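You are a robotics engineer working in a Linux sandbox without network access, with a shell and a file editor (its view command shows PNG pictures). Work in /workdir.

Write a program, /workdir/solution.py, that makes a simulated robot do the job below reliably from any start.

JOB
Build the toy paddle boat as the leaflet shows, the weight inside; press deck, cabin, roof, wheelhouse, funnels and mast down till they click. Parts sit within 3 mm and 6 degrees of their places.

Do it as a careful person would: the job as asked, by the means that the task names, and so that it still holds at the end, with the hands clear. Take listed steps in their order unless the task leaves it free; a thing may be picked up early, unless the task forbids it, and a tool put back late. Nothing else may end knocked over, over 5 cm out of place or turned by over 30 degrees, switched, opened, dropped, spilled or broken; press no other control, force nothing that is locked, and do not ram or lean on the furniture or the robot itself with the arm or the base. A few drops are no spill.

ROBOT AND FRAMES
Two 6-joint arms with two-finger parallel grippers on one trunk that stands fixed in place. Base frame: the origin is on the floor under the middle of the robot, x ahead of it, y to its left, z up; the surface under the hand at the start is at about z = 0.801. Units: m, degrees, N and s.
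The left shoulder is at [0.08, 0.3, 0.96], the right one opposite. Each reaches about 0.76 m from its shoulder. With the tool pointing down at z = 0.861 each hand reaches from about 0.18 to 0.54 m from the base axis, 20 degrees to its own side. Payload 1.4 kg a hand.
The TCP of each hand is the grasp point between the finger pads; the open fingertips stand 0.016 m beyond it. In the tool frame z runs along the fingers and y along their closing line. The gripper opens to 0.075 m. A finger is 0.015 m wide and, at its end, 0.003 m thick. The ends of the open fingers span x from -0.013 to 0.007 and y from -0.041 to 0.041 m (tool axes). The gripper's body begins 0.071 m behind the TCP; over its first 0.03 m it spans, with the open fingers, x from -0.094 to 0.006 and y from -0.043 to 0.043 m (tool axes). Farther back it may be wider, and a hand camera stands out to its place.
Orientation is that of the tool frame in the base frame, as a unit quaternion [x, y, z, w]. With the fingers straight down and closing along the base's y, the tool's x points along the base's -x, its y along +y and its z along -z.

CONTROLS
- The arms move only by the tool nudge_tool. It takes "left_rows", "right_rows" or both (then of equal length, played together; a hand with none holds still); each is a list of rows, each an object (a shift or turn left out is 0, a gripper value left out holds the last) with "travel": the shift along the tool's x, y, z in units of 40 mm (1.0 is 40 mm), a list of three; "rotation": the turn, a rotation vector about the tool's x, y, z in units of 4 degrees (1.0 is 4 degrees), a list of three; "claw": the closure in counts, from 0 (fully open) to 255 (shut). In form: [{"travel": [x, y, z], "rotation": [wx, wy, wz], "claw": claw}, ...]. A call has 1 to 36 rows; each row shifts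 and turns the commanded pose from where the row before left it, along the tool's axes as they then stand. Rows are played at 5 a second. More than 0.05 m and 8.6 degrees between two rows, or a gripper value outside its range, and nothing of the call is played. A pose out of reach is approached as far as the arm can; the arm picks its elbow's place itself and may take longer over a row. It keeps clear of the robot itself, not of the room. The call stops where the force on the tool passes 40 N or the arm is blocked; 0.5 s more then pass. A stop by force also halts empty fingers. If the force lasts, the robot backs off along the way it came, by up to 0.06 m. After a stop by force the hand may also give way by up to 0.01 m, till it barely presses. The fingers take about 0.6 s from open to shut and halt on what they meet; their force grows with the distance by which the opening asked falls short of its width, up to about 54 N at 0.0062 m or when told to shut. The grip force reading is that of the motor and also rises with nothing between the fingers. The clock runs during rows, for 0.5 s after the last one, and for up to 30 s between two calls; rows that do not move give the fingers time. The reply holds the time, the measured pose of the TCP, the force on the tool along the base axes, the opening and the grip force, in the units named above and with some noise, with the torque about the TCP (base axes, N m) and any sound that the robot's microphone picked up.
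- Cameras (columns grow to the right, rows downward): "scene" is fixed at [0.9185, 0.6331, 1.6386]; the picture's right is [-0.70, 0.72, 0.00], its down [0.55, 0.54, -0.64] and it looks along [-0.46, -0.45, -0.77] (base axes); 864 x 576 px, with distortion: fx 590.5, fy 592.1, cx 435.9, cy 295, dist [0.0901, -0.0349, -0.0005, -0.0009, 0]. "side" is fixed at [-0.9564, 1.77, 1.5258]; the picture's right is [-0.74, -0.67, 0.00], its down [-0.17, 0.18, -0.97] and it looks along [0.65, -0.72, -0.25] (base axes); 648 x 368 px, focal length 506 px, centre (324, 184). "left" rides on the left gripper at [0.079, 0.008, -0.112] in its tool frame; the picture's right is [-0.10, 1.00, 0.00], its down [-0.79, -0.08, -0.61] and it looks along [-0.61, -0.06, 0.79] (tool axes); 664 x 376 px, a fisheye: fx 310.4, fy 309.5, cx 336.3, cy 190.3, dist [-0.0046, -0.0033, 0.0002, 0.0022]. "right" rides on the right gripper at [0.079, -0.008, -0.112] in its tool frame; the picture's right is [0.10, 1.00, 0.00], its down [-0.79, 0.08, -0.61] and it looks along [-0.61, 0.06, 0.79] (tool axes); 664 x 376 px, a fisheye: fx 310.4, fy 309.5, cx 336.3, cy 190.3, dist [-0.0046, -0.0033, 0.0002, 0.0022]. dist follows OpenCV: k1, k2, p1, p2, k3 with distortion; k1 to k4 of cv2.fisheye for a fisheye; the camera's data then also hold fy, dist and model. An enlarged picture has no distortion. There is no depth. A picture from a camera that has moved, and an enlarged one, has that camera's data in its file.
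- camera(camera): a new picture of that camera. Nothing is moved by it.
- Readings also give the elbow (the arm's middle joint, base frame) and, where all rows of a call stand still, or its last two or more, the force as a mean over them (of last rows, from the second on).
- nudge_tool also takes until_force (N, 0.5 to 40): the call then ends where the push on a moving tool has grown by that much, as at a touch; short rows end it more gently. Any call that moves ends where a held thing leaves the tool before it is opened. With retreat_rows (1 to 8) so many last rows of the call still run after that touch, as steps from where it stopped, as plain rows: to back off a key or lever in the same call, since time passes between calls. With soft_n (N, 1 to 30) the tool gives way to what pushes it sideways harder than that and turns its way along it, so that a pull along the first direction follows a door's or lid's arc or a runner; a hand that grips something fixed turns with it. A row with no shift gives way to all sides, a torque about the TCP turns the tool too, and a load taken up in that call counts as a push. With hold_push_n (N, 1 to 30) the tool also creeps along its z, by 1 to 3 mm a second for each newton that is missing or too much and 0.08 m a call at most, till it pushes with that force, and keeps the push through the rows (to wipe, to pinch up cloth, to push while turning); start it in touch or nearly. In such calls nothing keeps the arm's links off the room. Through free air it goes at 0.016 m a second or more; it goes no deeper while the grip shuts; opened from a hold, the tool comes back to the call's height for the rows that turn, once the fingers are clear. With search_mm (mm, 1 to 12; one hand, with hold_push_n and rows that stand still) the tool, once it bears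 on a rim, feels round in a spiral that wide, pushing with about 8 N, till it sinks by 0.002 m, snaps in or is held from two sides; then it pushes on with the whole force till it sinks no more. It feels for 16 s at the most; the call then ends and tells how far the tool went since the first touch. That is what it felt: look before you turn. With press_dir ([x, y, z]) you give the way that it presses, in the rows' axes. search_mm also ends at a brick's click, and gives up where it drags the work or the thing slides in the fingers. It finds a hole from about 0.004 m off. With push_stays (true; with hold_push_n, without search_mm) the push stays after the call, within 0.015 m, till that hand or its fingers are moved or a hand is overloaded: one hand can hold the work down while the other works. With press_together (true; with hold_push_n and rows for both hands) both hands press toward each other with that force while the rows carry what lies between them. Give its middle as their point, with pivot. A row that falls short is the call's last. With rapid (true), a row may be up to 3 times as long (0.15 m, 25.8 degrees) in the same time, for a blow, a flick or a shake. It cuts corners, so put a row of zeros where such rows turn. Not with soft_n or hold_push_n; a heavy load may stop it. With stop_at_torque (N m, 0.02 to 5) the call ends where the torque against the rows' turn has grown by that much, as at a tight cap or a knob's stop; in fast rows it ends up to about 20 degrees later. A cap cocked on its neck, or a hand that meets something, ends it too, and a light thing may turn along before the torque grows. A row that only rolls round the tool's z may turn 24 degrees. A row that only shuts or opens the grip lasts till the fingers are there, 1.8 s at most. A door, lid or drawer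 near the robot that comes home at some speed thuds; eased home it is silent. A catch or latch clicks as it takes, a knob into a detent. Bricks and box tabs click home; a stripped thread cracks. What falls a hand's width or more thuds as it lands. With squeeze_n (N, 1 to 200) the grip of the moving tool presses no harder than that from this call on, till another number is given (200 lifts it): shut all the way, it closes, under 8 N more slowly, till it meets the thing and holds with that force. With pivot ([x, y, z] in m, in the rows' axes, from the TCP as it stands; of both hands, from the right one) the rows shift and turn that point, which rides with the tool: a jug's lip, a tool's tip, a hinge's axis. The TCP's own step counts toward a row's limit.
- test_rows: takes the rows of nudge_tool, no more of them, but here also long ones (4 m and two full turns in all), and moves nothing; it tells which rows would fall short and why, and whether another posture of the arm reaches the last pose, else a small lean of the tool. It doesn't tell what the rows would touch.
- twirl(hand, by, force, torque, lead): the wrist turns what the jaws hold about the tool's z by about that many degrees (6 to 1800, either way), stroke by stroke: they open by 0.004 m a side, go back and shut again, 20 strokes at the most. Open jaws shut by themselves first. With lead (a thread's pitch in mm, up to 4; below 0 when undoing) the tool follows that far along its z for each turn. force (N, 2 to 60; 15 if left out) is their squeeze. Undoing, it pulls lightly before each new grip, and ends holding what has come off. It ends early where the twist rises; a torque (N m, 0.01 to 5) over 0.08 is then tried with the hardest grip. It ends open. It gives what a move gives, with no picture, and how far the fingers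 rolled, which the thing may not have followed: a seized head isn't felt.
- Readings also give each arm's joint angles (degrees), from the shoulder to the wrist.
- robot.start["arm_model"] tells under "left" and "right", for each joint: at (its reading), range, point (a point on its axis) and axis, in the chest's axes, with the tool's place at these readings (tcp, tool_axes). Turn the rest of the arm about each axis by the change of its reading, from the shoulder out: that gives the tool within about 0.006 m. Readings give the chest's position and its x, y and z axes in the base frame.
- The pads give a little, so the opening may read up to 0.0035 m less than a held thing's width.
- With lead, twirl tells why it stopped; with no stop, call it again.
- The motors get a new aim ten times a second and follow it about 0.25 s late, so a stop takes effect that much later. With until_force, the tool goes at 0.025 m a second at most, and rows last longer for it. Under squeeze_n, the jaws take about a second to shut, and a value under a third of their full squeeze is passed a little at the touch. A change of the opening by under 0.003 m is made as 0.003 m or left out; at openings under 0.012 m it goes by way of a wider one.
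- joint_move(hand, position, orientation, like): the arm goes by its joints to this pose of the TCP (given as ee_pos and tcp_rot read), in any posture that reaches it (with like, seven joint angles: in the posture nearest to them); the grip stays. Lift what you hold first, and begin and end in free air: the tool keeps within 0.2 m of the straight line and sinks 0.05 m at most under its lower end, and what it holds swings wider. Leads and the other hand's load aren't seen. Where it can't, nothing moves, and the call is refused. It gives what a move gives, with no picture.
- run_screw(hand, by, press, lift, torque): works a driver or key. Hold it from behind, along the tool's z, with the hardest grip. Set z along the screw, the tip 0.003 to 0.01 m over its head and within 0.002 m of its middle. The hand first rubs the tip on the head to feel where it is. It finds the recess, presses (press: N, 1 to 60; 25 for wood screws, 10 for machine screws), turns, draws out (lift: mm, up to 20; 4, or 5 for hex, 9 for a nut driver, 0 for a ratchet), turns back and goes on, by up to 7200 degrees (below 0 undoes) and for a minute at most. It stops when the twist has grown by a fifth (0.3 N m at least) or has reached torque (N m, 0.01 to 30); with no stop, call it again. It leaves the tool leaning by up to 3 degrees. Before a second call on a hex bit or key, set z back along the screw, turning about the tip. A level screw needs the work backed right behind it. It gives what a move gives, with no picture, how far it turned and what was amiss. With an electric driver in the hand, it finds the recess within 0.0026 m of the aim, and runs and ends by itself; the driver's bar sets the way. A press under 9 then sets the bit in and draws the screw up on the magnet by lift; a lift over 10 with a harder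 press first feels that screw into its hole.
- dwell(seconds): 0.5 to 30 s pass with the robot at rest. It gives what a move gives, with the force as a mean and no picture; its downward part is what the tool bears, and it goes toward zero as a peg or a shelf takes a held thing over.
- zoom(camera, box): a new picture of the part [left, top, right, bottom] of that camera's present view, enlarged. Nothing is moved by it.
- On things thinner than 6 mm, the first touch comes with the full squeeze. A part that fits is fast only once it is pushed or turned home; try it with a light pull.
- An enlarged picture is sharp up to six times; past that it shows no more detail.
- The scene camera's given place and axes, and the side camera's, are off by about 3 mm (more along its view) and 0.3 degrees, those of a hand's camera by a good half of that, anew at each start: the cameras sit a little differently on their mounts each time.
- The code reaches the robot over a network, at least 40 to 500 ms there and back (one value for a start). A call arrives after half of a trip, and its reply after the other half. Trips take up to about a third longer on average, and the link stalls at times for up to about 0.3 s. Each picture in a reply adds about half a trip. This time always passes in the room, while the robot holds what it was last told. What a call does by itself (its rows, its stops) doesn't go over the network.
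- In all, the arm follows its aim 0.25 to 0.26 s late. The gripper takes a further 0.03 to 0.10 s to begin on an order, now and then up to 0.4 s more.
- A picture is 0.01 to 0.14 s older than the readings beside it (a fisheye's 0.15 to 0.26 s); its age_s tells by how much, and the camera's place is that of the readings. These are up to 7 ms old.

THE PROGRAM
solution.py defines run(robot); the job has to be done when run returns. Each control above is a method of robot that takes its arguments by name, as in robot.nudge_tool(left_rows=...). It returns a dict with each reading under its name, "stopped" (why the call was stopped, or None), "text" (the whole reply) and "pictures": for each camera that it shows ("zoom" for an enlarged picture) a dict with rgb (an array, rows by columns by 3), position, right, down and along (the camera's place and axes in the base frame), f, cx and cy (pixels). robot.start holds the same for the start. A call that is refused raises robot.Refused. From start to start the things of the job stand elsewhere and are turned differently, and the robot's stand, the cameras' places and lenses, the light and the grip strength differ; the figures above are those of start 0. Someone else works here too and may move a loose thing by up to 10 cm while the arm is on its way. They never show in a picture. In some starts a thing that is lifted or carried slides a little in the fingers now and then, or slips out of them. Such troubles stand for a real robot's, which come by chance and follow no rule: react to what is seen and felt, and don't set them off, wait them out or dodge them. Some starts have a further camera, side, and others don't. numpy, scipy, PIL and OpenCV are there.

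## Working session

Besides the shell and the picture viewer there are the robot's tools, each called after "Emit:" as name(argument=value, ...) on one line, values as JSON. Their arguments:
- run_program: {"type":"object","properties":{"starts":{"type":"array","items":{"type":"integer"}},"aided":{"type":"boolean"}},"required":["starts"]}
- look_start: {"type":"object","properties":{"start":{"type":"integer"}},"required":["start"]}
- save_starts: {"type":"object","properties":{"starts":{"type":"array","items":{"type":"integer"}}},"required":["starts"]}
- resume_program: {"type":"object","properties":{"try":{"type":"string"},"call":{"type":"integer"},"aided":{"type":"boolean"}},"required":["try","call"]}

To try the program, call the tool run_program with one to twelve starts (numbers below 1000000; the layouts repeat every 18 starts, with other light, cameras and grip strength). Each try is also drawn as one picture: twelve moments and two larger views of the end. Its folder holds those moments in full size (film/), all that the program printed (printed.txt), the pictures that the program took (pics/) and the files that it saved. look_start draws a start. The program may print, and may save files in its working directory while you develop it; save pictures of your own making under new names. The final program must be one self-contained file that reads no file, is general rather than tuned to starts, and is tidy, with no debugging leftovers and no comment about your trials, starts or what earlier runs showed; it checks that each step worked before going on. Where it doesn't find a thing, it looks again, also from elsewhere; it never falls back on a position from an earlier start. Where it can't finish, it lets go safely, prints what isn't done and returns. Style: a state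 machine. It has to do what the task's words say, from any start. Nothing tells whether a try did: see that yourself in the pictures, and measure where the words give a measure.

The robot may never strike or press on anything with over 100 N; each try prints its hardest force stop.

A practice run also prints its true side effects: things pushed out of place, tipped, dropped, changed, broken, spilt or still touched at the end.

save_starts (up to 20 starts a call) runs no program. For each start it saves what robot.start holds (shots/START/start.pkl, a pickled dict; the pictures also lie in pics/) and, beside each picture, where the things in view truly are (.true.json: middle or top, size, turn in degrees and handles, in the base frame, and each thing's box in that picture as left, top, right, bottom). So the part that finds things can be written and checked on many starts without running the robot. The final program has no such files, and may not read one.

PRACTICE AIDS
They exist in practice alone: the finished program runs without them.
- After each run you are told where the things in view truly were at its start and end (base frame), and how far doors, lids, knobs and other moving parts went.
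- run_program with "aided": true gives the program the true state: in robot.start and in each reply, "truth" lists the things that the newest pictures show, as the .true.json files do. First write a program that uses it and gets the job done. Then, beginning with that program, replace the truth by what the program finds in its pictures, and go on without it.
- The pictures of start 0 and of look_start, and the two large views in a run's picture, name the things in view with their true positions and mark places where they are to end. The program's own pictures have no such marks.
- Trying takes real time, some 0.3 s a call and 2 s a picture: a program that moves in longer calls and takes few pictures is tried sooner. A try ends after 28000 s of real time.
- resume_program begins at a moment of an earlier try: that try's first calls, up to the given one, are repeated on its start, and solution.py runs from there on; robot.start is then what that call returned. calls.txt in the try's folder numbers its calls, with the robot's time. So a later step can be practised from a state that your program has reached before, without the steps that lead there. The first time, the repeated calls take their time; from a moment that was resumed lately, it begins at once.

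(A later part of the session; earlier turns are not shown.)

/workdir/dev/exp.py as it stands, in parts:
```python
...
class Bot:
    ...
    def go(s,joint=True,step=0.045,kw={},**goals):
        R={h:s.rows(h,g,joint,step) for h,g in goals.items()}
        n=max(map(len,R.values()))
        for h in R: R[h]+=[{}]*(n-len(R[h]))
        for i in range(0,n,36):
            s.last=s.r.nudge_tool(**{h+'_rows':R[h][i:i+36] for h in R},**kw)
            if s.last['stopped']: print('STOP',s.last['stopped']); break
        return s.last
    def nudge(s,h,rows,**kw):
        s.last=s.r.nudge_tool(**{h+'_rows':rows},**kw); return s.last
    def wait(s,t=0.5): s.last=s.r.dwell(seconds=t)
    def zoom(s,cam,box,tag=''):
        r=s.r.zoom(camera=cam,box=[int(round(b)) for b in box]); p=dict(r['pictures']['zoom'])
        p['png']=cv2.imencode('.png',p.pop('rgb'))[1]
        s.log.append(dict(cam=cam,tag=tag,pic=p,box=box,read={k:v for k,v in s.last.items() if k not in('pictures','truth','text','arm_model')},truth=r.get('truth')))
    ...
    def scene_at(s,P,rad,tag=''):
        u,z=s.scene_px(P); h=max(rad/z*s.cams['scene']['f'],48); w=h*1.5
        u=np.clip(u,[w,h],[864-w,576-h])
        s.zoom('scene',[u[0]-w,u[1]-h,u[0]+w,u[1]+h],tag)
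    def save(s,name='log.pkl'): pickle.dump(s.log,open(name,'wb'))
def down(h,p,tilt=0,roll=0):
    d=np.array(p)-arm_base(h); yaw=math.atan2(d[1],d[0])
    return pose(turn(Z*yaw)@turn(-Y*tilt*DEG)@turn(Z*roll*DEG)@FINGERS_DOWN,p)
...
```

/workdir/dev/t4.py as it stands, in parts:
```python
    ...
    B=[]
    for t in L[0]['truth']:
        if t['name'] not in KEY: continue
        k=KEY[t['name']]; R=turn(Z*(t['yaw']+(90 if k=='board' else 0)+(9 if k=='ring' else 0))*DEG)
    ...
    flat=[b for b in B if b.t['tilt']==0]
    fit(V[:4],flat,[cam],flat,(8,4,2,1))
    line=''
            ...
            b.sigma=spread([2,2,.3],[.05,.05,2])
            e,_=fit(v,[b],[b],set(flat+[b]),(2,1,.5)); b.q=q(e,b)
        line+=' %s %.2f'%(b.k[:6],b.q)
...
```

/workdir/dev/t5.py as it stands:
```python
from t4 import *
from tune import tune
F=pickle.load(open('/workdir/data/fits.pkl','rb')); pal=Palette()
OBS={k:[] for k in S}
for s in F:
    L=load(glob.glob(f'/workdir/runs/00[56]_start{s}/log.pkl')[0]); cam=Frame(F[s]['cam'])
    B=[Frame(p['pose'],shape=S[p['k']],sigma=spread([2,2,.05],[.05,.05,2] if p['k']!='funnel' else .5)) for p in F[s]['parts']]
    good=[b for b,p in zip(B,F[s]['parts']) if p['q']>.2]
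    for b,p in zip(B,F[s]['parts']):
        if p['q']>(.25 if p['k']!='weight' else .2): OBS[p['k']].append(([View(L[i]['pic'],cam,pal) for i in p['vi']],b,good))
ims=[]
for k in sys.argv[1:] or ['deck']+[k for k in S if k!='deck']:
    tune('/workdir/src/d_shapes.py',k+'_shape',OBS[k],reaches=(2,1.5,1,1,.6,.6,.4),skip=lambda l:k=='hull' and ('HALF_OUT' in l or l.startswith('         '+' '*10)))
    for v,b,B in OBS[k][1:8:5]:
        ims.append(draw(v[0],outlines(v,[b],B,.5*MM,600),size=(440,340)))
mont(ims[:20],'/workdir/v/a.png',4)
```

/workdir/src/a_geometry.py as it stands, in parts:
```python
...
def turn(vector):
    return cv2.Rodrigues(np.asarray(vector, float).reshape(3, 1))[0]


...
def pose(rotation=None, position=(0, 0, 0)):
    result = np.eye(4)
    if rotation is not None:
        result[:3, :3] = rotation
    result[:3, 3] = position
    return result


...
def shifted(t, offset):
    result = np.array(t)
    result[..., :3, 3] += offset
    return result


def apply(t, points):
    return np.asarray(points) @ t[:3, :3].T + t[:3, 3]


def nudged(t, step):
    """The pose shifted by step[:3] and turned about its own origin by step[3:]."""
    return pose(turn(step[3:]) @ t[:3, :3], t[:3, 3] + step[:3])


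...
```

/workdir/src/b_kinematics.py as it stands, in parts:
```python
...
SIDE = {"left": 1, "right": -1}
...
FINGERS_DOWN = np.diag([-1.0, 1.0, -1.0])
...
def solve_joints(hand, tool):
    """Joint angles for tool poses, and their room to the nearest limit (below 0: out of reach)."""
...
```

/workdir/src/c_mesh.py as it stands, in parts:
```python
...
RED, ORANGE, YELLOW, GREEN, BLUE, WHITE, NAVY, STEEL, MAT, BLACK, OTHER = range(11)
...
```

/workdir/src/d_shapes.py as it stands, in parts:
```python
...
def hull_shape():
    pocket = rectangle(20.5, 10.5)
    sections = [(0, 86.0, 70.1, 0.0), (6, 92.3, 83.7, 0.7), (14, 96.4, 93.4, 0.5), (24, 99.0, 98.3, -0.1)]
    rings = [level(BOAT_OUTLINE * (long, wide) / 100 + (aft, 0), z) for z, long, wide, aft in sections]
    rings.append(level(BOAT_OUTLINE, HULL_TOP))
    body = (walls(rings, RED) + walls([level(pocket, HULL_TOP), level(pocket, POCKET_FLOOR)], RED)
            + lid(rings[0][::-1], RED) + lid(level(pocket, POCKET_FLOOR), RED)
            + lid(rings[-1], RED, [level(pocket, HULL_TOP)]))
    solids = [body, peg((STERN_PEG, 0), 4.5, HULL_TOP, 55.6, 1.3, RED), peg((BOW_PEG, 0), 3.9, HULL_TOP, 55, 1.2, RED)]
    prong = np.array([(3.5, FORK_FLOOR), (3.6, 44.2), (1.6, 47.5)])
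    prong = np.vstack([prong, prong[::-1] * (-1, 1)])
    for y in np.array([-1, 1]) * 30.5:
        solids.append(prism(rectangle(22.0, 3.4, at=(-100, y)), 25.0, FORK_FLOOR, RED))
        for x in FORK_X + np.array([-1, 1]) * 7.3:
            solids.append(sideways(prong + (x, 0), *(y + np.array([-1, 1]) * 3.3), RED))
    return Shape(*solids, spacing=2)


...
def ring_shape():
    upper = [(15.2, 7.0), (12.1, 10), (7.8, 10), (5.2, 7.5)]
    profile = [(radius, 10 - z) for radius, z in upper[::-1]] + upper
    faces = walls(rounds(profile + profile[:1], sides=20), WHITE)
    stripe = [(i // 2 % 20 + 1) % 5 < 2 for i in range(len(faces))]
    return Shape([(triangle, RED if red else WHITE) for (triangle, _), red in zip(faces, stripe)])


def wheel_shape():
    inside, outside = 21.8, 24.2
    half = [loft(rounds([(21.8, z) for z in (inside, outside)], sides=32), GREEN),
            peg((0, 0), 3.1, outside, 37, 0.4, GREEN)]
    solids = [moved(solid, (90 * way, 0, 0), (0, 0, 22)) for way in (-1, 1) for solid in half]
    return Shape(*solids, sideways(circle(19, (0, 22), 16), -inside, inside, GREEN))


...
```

View /workdir/v/a.png

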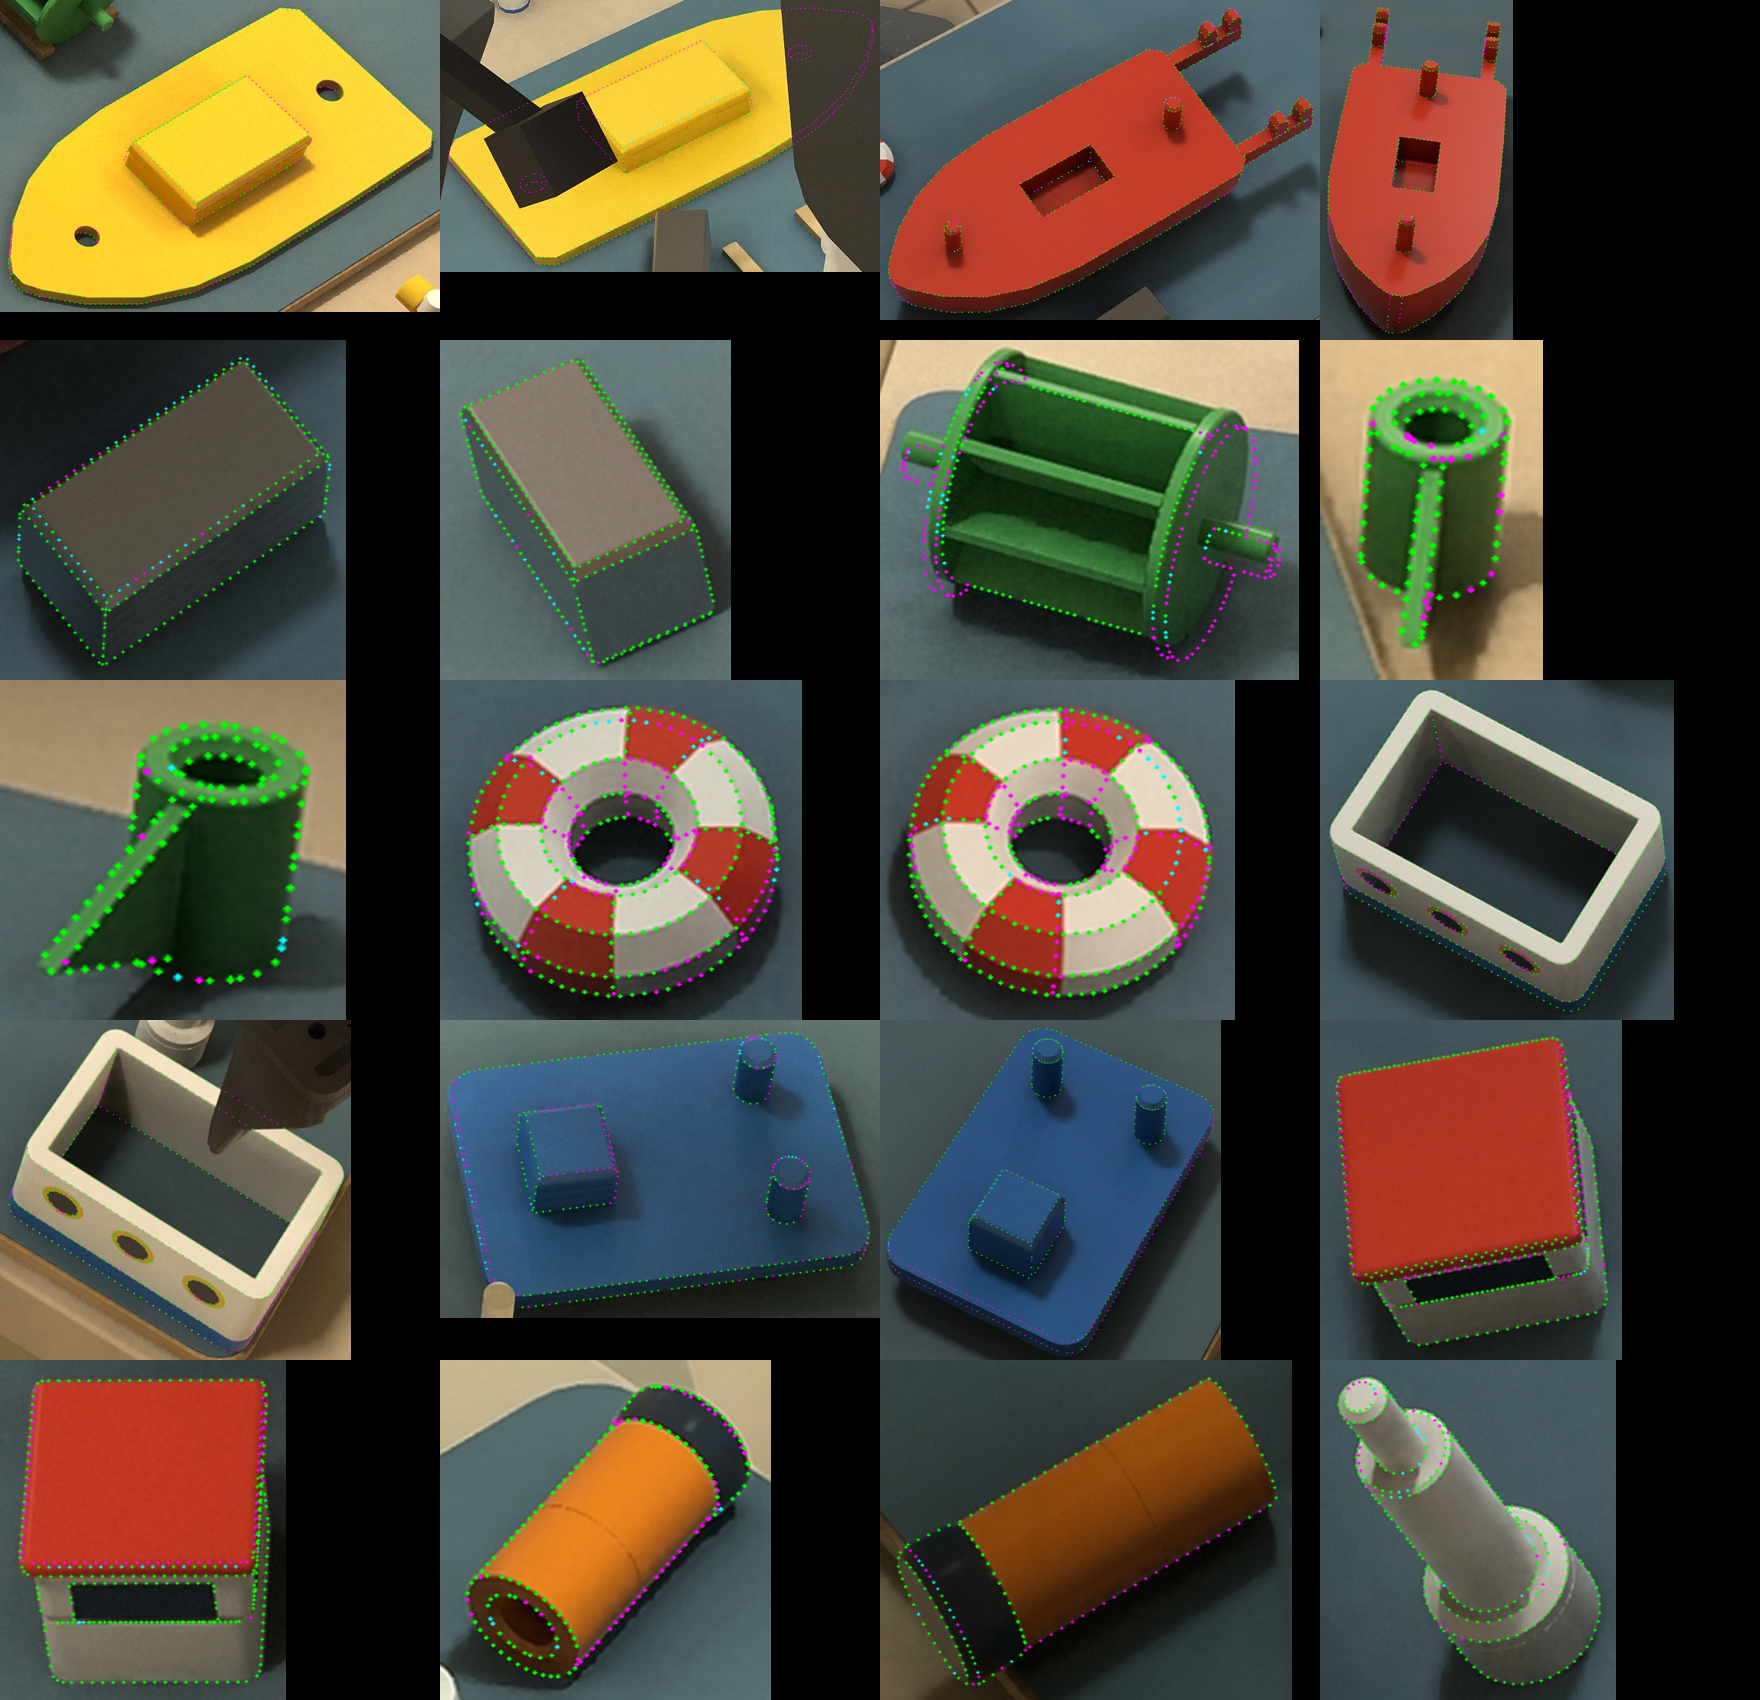

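```bash
cd /workdir && python3 - <<'EOF'
import re
p='src/d_shapes.py'; s=open(p).read()
s=re.sub(r"inside, outside = .*","inside, outside = 19.5, 22.0",s)
s=s.replace("stripe = [(i // 2 % 20 + 1) % 5 < 2 for","stripe = [(i // 2 % 20 + 1) % 5 < 2 and 1 <= i // 40 <= 5 for")
s=re.sub(r"ROOF_TOP, 28, [\d.]+, BLUE","ROOF_TOP, 29.0, 1.0, BLUE",s)
s=s.replace("HULL_TOP, 55, ","HULL_TOP, 55.5, ").replace("outside, 37,","outside, 37.0,")
open(p,'w').write(s)
p='dev/t4.py'; s=open(p).read()
s=s.replace("    for t in L[0]['truth']:\n","""    TT=[t for t in L[0]['truth'] if t['name']!='boat work board']
    m=[t for t in TT if t['name']=='boat mast'][0]; c=np.array(m['centre'])+turn(Z*(m['yaw']+90)*DEG)@[.04,.37,0]; c[2]=m['foot_top_z'][0]
    BOARD={0:(.525,.024),1:(.457,-.051),2:(.349,-.138),3:(.406,-.02),4:(.426,-.099),5:(.357,-.134),6:(.441,-.028),7:(.508,-.073),8:(.517,-.071),9:(.489,-.175),10:(.395,-.106),11:(.467,-.094),12:(.401,-.042),16:(.378,.032),17:(.457,-.136)}
    c[:2]=BOARD[s]; d=c-m['centre']
    TT.append(dict(name='boat work board',centre=c,yaw=(math.atan2(d[1],d[0])-math.atan2(.37,.04))/DEG-90,tilt=0))
    for t in TT:
""").replace("(8,4,2,1))","(16,8,8,4,2,1))").replace("set(flat+[b]),(2,1,.5)","set(flat+[b]),(3,2,1,.5)")
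open(p,'w').write(s)
EOF
cat > solution.py <<'EOF'
import sys; sys.path.insert(0,'/workdir/dev')
from exp import *
import os,platform
def run(robot):
    print(os.cpu_count(),platform.node(),os.environ.get('OPENBLAS_NUM_THREADS'),os.environ.get('OMP_NUM_THREADS'))
    sys.stdout=open('out.txt','w')
    b=Bot(robot); rng=np.random.default_rng(1)
    hull=[t for t in robot.start['truth'] if t['name']=='boat hull'][0]
    b.go(joint=False,**{h:shifted(b.T(h),Z*max(0,0.98-b.T(h)[2,3])) for h in SIDE})
    for i in range(22):
        g={}
        for h in SIDE:
            while True:
                T=down(h,[hull['centre'][0]+rng.uniform(-.12,.05),SIDE[h]*rng.uniform(.14,.4)-.05,rng.uniform(.94,1.0)],rng.uniform(-10,40),rng.uniform(-110,110))
                T=nudged(T,np.r_[0,0,0,rng.normal(size=2)*12*DEG,0]); cam=apply(T,[.079,0,-.112]); al=T[:3,:3]@[-.61,0,.79]; hit=cam+al*(.81-cam[2])/al[2]
                if solve_joints(h,T)[1]>5*DEG and al[2]<-.55 and abs(hit[0]-hull['centre'][0])<.15 and -.5<hit[1]<.35 and (cam[1]+.05)*SIDE[h]>.1 and (apply(T,[-.05,0,-.2])[1]+.05)*SIDE[h]>.12: break
            g[h]=T
        b.go(**g); b.wait()
        for h in SIDE: b.zoom(h,[126,10,546,290],'cal')
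        if i%7==0:
            for d in ([8,0,0],[-8,0,0],[0,8,0],[0,-8,0],[0,0,8],[0,0,-8]):
                b.go(joint=False,**{h:shifted(b.T(h),np.array(d)*MM) for h in SIDE}); b.wait()
                for h in SIDE: b.zoom(h,[126,10,546,290],'small')
    # look at the right gripper with the left camera
    b.go(left=down('left',[.3,.2,1.0]),right=down('right',[.3,-.2,1.0]))
    R=turn(-X*52*DEG)@turn(-Z*90*DEG)@FINGERS_DOWN
    b.go(left=pose(R,[.3,.1,1.0]))
    for yaw,claw in ((0,0),(45,0),(90,0),(90,128),(90,255),(140,255),(-45,255),(-45,0)):
        b.go(right=pose(turn(Z*yaw*DEG)@FINGERS_DOWN,[.3,-.15,.97])); b.nudge('right',[{'claw':claw}]); b.wait()
        b.zoom('left',[216,70,456,290],'grip'); b.scene_at(apply(b.T('right'),[-.02,0,-.06]),.12,'grip'); b.zoom('right',[216,100,456,300],'grip')
    b.save(); sys.stdout.flush()
EOF
hostname; cd dev; python3 t4.py >/dev/null && python3 t5.py >/dev/null && python3 t4.py
```

```text
0  hull 0.81 weight 0.78 wheel 0.54 flag 0.88 ring 0.73 deck 0.00 cabin 0.75 roof 0.71 wheelh 0.88 funnel 0.65 funnel 0.75 mast 0.90 board 0.72 1.7s
1  hull 0.87 weight 0.57 wheel 0.57 flag 0.00 ring 0.73 deck 0.00 cabin 0.72 roof 0.00 wheelh 0.84 funnel 0.68 funnel 0.56 mast 0.95 board 0.78 1.6s
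2  hull 0.24 weight 0.53 wheel 0.00 flag 0.78 ring 0.68 deck 0.06 cabin 0.63 roof 0.65 wheelh 0.73 funnel 0.80 funnel 0.87 mast 0.83 board 0.46 1.5s
3  hull 0.80 weight 0.70 wheel 0.49 flag 0.85 ring 0.61 deck 0.92 cabin 0.72 roof 0.58 wheelh 0.64 funnel 0.74 funnel 0.76 mast 0.78 board 0.81 1.6s
4  hull 0.51 weight 0.70 wheel 0.00 flag 0.66 ring 0.72 deck 0.00 cabin 0.71 roof 0.72 wheelh 0.83 funnel 0.75 funnel 0.68 mast 0.73 board 0.75 1.6s
5  hull 0.58 weight 0.86 wheel 0.45 flag 0.84 ring 0.74 deck 0.80 cabin 0.62 roof 0.48 wheelh 0.86 funnel 0.68 funnel 0.89 mast 0.73 board 0.89 2.4s
6  hull 0.46 weight 0.80 wheel 0.40 flag 0.84 ring 0.69 deck 0.86 cabin 0.62 roof 0.27 wheelh 0.73 funnel 0.74 funnel 0.10 mast 0.43 board 0.62 1.8s
7  hull 0.65 weight 0.89 wheel 0.68 flag 0.88 ring 0.68 deck 0.90 cabin 0.83 roof 0.47 wheelh 0.87 funnel 0.77 funnel 0.81 mast 0.95 board 0.78 1.6s
8  hull 0.65 weight 0.92 wheel 0.56 flag 0.67 ring 0.78 deck 0.79 cabin 0.60 roof 0.65 wheelh 0.87 funnel 0.78 funnel 0.63 mast 0.76 board 0.83 1.6s
9  hull 0.50 weight 0.30 wheel 0.36 flag 0.42 ring 0.74 deck 0.92 cabin 0.77 roof 0.72 wheelh 0.71 funnel 0.92 funnel 0.71 mast 0.88 board 0.63 1.5s
10  hull 0.29 weight 0.79 wheel 0.47 flag 0.00 ring 0.65 deck 0.54 cabin 0.86 roof 0.83 wheelh 0.85 funnel 0.14 funnel 0.71 mast 0.45 board 0.66 2.3s
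11  hull 0.78 weight 0.72 wheel 0.47 flag 0.81 ring 0.71 deck 0.87 cabin 0.66 roof 0.73 wheelh 0.81 funnel 0.00 funnel 0.74 mast 0.94 board 0.76 2.3s
12  hull 0.42 weight 0.02 wheel 0.45 flag 0.79 ring 0.00 deck 0.07 cabin 0.85 roof 0.68 wheelh 0.85 funnel 0.00 funnel 0.92 mast 0.92 board 0.72 1.6s
16  hull 0.32 weight 0.01 wheel 0.23 flag 0.86 ring 0.27 deck 0.42 cabin 0.73 roof 0.72 wheelh 0.78 funnel 0.89 funnel 0.80 mast 0.88 board 0.73 1.7s
17  hull 0.43 weight 0.00 wheel 0.36 flag 0.54 ring 0.71 deck 0.65 cabin 0.53 roof 0.86 wheelh 0.80 funnel 0.82 funnel 0.67 mast 0.73 board 0.73 1.5sbash: hostname: command not found
```

Emit:
run_program(starts=[3,5,7], aided=true)

```text
start 3: the program ran to its end; ended at 204 s after 235 calls; force stops 0; side effects: none; picture: runs/007_start3/film.png
truly, at the start (base frame, m): boat hull middle [0.411, -0.018, 0.837], turned -88.0 degrees; metal weight middle [0.321, 0.042, 0.82], turned -179.0 degrees; paddle wheel middle [0.35, 0.266, 0.831], turned -88.0 degrees; green flag middle [0.405, 0.14, 0.818], turned -126.0 degrees; life ring middle [0.302, 0.11, 0.814], turned -32.0 degrees; boat deck middle [0.45, 0.263, 0.819], turned -88.0 degrees; boat cabin middle [0.478, -0.203, 0.826], turned -88.0 degrees; cabin roof middle [0.506, -0.436, 0.823], turned 113.0 degrees; boat wheelhouse middle [0.409, -0.257, 0.824], turned 4.0 degrees; orange funnel middle [0.38, -0.434, 0.819], turned 85.0 degrees; orange funnel middle [0.497, -0.128, 0.819], turned -80.0 degrees; boat mast middle [0.38, -0.391, 0.85], turned -88.0 degrees; spare toothbrush head middle [0.561, 0.286, 0.839], turned -88.0 degrees; spare toothbrush head middle [0.562, 0.256, 0.839], turned -88.0 degrees; tweezers middle [0.568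, 0.362, 0.804], turned -8.0 degrees; dabber dish middle [0.593, -0.298, 0.892], slid to -0.0 (shut 0.0, open 0.004)
truly, at the end (base frame, m): boat hull middle [0.411, -0.018, 0.837], turned -88.0 degrees; metal weight middle [0.321, 0.042, 0.82], turned -179.0 degrees; paddle wheel middle [0.35, 0.266, 0.831], turned -88.0 degrees; green flag middle [0.405, 0.14, 0.818], turned -126.0 degrees; life ring middle [0.302, 0.11, 0.814], turned -32.0 degrees; boat deck middle [0.45, 0.263, 0.819], turned -88.0 degrees; boat cabin middle [0.478, -0.203, 0.826], turned -88.0 degrees; cabin roof middle [0.506, -0.436, 0.823], turned 113.0 degrees; boat wheelhouse middle [0.409, -0.257, 0.824], turned 4.0 degrees; orange funnel middle [0.38, -0.434, 0.819], turned 85.0 degrees; orange funnel middle [0.497, -0.128, 0.819], turned -80.0 degrees; boat mast middle [0.38, -0.391, 0.85], turned -88.0 degrees; boat work board middle [0.406, -0.02, 0.81], turned -88.0 degrees; dabber dish middle [0.593, -0.298, 0.892], slid to -0.0 (shut 0.0, open 0.004); spare toothbrush head middle [0.562, 0.256, 0.839], turned -88.0 degrees; boat leaflet middle [0.625, -0.012, 0.934], turned -88.0 degrees
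truly, parts that move: dabber dish slides from 0 (shut) to 4 (open) mm: -0 at the start, -0 to -0 on the way, -0 at the end
2 vm 1 1

start 5: the program ran to its end; ended at 189 s after 235 calls; force stops 0; side effects: none; picture: runs/007_start5/film.png
truly, at the start (base frame, m): boat hull middle [0.347, -0.153, 0.831], turned -57.0 degrees; metal weight middle [0.321, 0.093, 0.814], turned 52.0 degrees; paddle wheel middle [0.327, 0.156, 0.825], turned -93.0 degrees; green flag middle [0.385, 0.278, 0.812], turned 51.0 degrees; life ring middle [0.396, 0.008, 0.808], turned -173.0 degrees; boat deck middle [0.426, 0.144, 0.813], turned -93.0 degrees; boat cabin middle [0.394, -0.352, 0.82], turned -48.0 degrees; cabin roof middle [0.362, -0.539, 0.817], turned -102.0 degrees; boat wheelhouse middle [0.31, 0.003, 0.818], turned -115.0 degrees; orange funnel middle [0.251, -0.435, 0.813], turned -70.0 degrees; orange funnel middle [0.263, -0.517, 0.813], turned 4.0 degrees; boat mast middle [0.298, -0.502, 0.844], turned -93.0 degrees; dabber dish middle [0.518, -0.428, 0.885], slid to -0.0 (shut 0.0, open 0.004); boat work board middle [0.357, -0.134, 0.804], turned -93.0 degrees; polish remover dabber middle [0.518, -0.428, 0.837], turned -93.0 degrees; pacifier middle [0.558, 0.341, 0.818], turned -93.0 degrees
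truly, at the end (base frame, m): boat hull middle [0.347, -0.153, 0.831], turned -57.0 degrees; metal weight middle [0.321, 0.093, 0.814], turned 52.0 degrees; paddle wheel middle [0.327, 0.156, 0.825], turned -93.0 degrees; green flag middle [0.385, 0.278, 0.812], turned 51.0 degrees; life ring middle [0.396, 0.008, 0.808], turned -173.0 degrees; boat deck middle [0.426, 0.144, 0.813], turned -93.0 degrees; boat cabin middle [0.394, -0.352, 0.82], turned -48.0 degrees; cabin roof middle [0.362, -0.539, 0.817], turned -102.0 degrees; boat wheelhouse middle [0.31, 0.003, 0.818], turned -115.0 degrees; orange funnel middle [0.251, -0.435, 0.813], turned -70.0 degrees; orange funnel middle [0.263, -0.517, 0.813], turned 4.0 degrees; boat mast middle [0.298, -0.502, 0.844], turned -93.0 degrees; boat work board middle [0.357, -0.134, 0.804], turned -93.0 degrees; boat leaflet middle [0.575, -0.146, 0.928], turned -93.0 degrees; spare toothbrush head middle [0.537, 0.127, 0.833], turned -93.0 degrees; spare toothbrush head middle [0.538, 0.157, 0.833], turned -93.0 degrees
truly, parts that move: dabber dish slides from 0 (shut) to 4 (open) mm: -0 at the start, -0 to -0 on the way, -0 at the end
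2 vm 1 1

start 7: the program ran to its end; ended at 313 s after 235 calls; force stops 0; side effects: none; picture: runs/007_start7/film.png
truly, at the start (base frame, m): boat hull middle [0.545, -0.077, 0.826], turned -72.0 degrees; metal weight middle [0.423, -0.064, 0.81], turned -102.0 degrees; paddle wheel middle [0.413, 0.226, 0.821], turned -168.0 degrees; green flag middle [0.416, 0.326, 0.807], turned -99.0 degrees; life ring middle [0.421, 0.032, 0.804], turned -166.0 degrees; boat deck middle [0.532, 0.222, 0.808], turned -82.0 degrees; boat cabin middle [0.545, -0.251, 0.816], turned 4.0 degrees; cabin roof middle [0.582, -0.381, 0.813], turned -88.0 degrees; boat wheelhouse middle [0.432, -0.139, 0.814], turned -30.0 degrees; orange funnel middle [0.485, -0.342, 0.808], turned -69.0 degrees; orange funnel middle [0.54, -0.469, 0.808], turned 169.0 degrees; boat mast middle [0.479, -0.444, 0.839], turned -88.0 degrees; spare toothbrush head middle [0.666, 0.232, 0.829], turned -88.0 degrees; spare toothbrush head middle [0.667, 0.202, 0.829], turned -88.0 degrees; tweezers middle [0.674, 0.308, 0.794], turned -8.0 degrees; pacifier middle [0.67, 0.417, 0.814], turned -88.0 degrees
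truly, at the end (base frame, m): boat hull middle [0.545, -0.077, 0.826], turned -72.0 degrees; metal weight middle [0.423, -0.064, 0.81], turned -102.0 degrees; paddle wheel middle [0.413, 0.226, 0.821], turned -168.0 degrees; green flag middle [0.416, 0.326, 0.807], turned -99.0 degrees; life ring middle [0.421, 0.032, 0.804], turned -166.0 degrees; boat deck middle [0.532, 0.222, 0.808], turned -82.0 degrees; boat cabin middle [0.545, -0.251, 0.816], turned 4.0 degrees; cabin roof middle [0.582, -0.381, 0.813], turned -88.0 degrees; boat wheelhouse middle [0.432, -0.139, 0.814], turned -30.0 degrees; orange funnel middle [0.485, -0.342, 0.808], turned -69.0 degrees; orange funnel middle [0.54, -0.469, 0.808], turned 169.0 degrees; boat mast middle [0.479, -0.444, 0.839], turned -88.0 degrees; boat work board middle [0.508, -0.073, 0.799], turned -88.0 degrees; spare toothbrush head middle [0.667, 0.202, 0.829], turned -88.0 degrees; spare toothbrush head middle [0.666, 0.232, 0.829], turned -88.0 degrees; boat leaflet middle [0.727, -0.066, 0.923], turned -88.0 degrees
truly, parts that move: dabber dish slides from 0 (shut) to 4 (open) mm: -0 at the start, -0 to -0 on the way, -0 at the end
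2 vm 1 1
```

```bash
cd /workdir && ls -la . src dev data runs | head -120 && wc -l src/* dev/*
```

```text
.:
total 48
drwxr-xr-x 10 agent agent 4096 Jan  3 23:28 .
drwxr-xr-x 22 root  root  4096 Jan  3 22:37 ..
drwxr-xr-x  2 agent agent 4096 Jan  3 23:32 data
drwxr-xr-x  3 agent agent 4096 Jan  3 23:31 dev
drwxr-xr-x  2 agent agent 4096 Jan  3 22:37 pics
drwxr-xr-x 23 agent agent 4096 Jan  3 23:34 runs
drwxr-xr-x 20 agent agent 4096 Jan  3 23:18 shots
-rw-r--r--  1 agent agent 2006 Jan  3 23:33 solution.py
drwxr-xr-x  3 agent agent 4096 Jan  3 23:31 src
drwxr-xr-x  3 agent agent 4096 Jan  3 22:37 start0
drwxr-xr-x  2 agent agent 4096 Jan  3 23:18 v

data:
total 76
drwxr-xr-x  2 agent agent  4096 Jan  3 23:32 .
drwxr-xr-x 10 agent agent  4096 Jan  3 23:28 ..
-rw-r--r--  1 agent agent 68936 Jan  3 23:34 fits.pkl

dev:
total 52
drwxr-xr-x  3 agent agent 4096 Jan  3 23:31 .
drwxr-xr-x 10 agent agent 4096 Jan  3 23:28 ..
drwxr-xr-x  2 agent agent 4096 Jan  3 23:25 __pycache__
-rw-r--r--  1 agent agent  844 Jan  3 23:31 draw.py
-rw-r--r--  1 agent agent 2877 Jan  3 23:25 exp.py
-rw-r--r--  1 agent agent 1575 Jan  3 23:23 kin0.py
-rw-r--r--  1 agent agent  624 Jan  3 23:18 mont.py
-rw-r--r--  1 agent agent  523 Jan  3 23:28 t1.py
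-rw-r--r--  1 agent agent  281 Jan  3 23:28 t2.py
-rw-r--r--  1 agent agent 1945 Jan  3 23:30 t3.py
-rw-r--r--  1 agent agent 2925 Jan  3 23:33 t4.py
-rw-r--r--  1 agent agent  958 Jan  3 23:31 t5.py
-rw-r--r--  1 agent agent 2334 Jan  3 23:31 tune.py

runs:
total 92
drwxr-xr-x 23 agent agent 4096 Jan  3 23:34 .
drwxr-xr-x 10 agent agent 4096 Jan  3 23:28 ..
drwxr-xr-x  4 agent agent 4096 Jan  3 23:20 002_start4
drwxr-xr-x  3 agent agent 4096 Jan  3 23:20 003_start4
drwxr-xr-x  4 agent agent 4096 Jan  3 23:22 004_start4
drwxr-xr-x  4 agent agent 4096 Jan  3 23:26 005_start0
drwxr-xr-x  4 agent agent 4096 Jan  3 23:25 005_start1
drwxr-xr-x  4 agent agent 4096 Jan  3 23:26 005_start2
drwxr-xr-x  4 agent agent 4096 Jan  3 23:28 006_start10
drwxr-xr-x  4 agent agent 4096 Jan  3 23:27 006_start11
drwxr-xr-x  4 agent agent 4096 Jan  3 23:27 006_start12
drwxr-xr-x  4 agent agent 4096 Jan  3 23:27 006_start16
drwxr-xr-x  4 agent agent 4096 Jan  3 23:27 006_start17
drwxr-xr-x  4 agent agent 4096 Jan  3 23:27 006_start3
drwxr-xr-x  4 agent agent 4096 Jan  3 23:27 006_start4
drwxr-xr-x  4 agent agent 4096 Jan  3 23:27 006_start5
drwxr-xr-x  4 agent agent 4096 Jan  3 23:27 006_start6
drwxr-xr-x  4 agent agent 4096 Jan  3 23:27 006_start7
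drwxr-xr-x  4 agent agent 4096 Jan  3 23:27 006_start8
drwxr-xr-x  4 agent agent 4096 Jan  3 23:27 006_start9
drwxr-xr-x  4 agent agent 4096 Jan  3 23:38 007_start3
drwxr-xr-x  4 agent agent 4096 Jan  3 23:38 007_start5
drwxr-xr-x  4 agent agent 4096 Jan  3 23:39 007_start7

src:
total 52
drwxr-xr-x  3 agent agent 4096 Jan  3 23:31 .
drwxr-xr-x 10 agent agent 4096 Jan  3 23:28 ..
drwxr-xr-x  2 agent agent 4096 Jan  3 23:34 __pycache__
-rw-r--r--  1 agent agent 2171 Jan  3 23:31 a_geometry.py
-rw-r--r--  1 agent agent 3597 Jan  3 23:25 b_kinematics.py
-rw-r--r--  1 agent agent 7192 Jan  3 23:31 c_mesh.py
-rw-r--r--  1 agent agent 6460 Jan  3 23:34 d_shapes.py
-rw-r--r--  1 agent agent 3032 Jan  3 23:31 e_view.py
-rw-r--r--  1 agent agent  840 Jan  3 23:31 f_colour.py
-rw-r--r--  1 agent agent 6656 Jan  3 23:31 g_fit.py
      0 src/__pycache__
     91 src/a_geometry.py
     80 src/b_kinematics.py
    150 src/c_mesh.py
    129 src/d_shapes.py
     72 src/e_view.py
     14 src/f_colour.py
    119 src/g_fit.py
      0 dev/__pycache__
     16 dev/draw.py
     53 dev/exp.py
     34 dev/kin0.py
     12 dev/mont.py
     14 dev/t1.py
      6 dev/t2.py
     30 dev/t3.py
     46 dev/t4.py
     16 dev/t5.py
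     38 dev/tune.py
    920 totalwc: src/__pycache__: Is a directory
wc: dev/__pycache__: Is a directory
```

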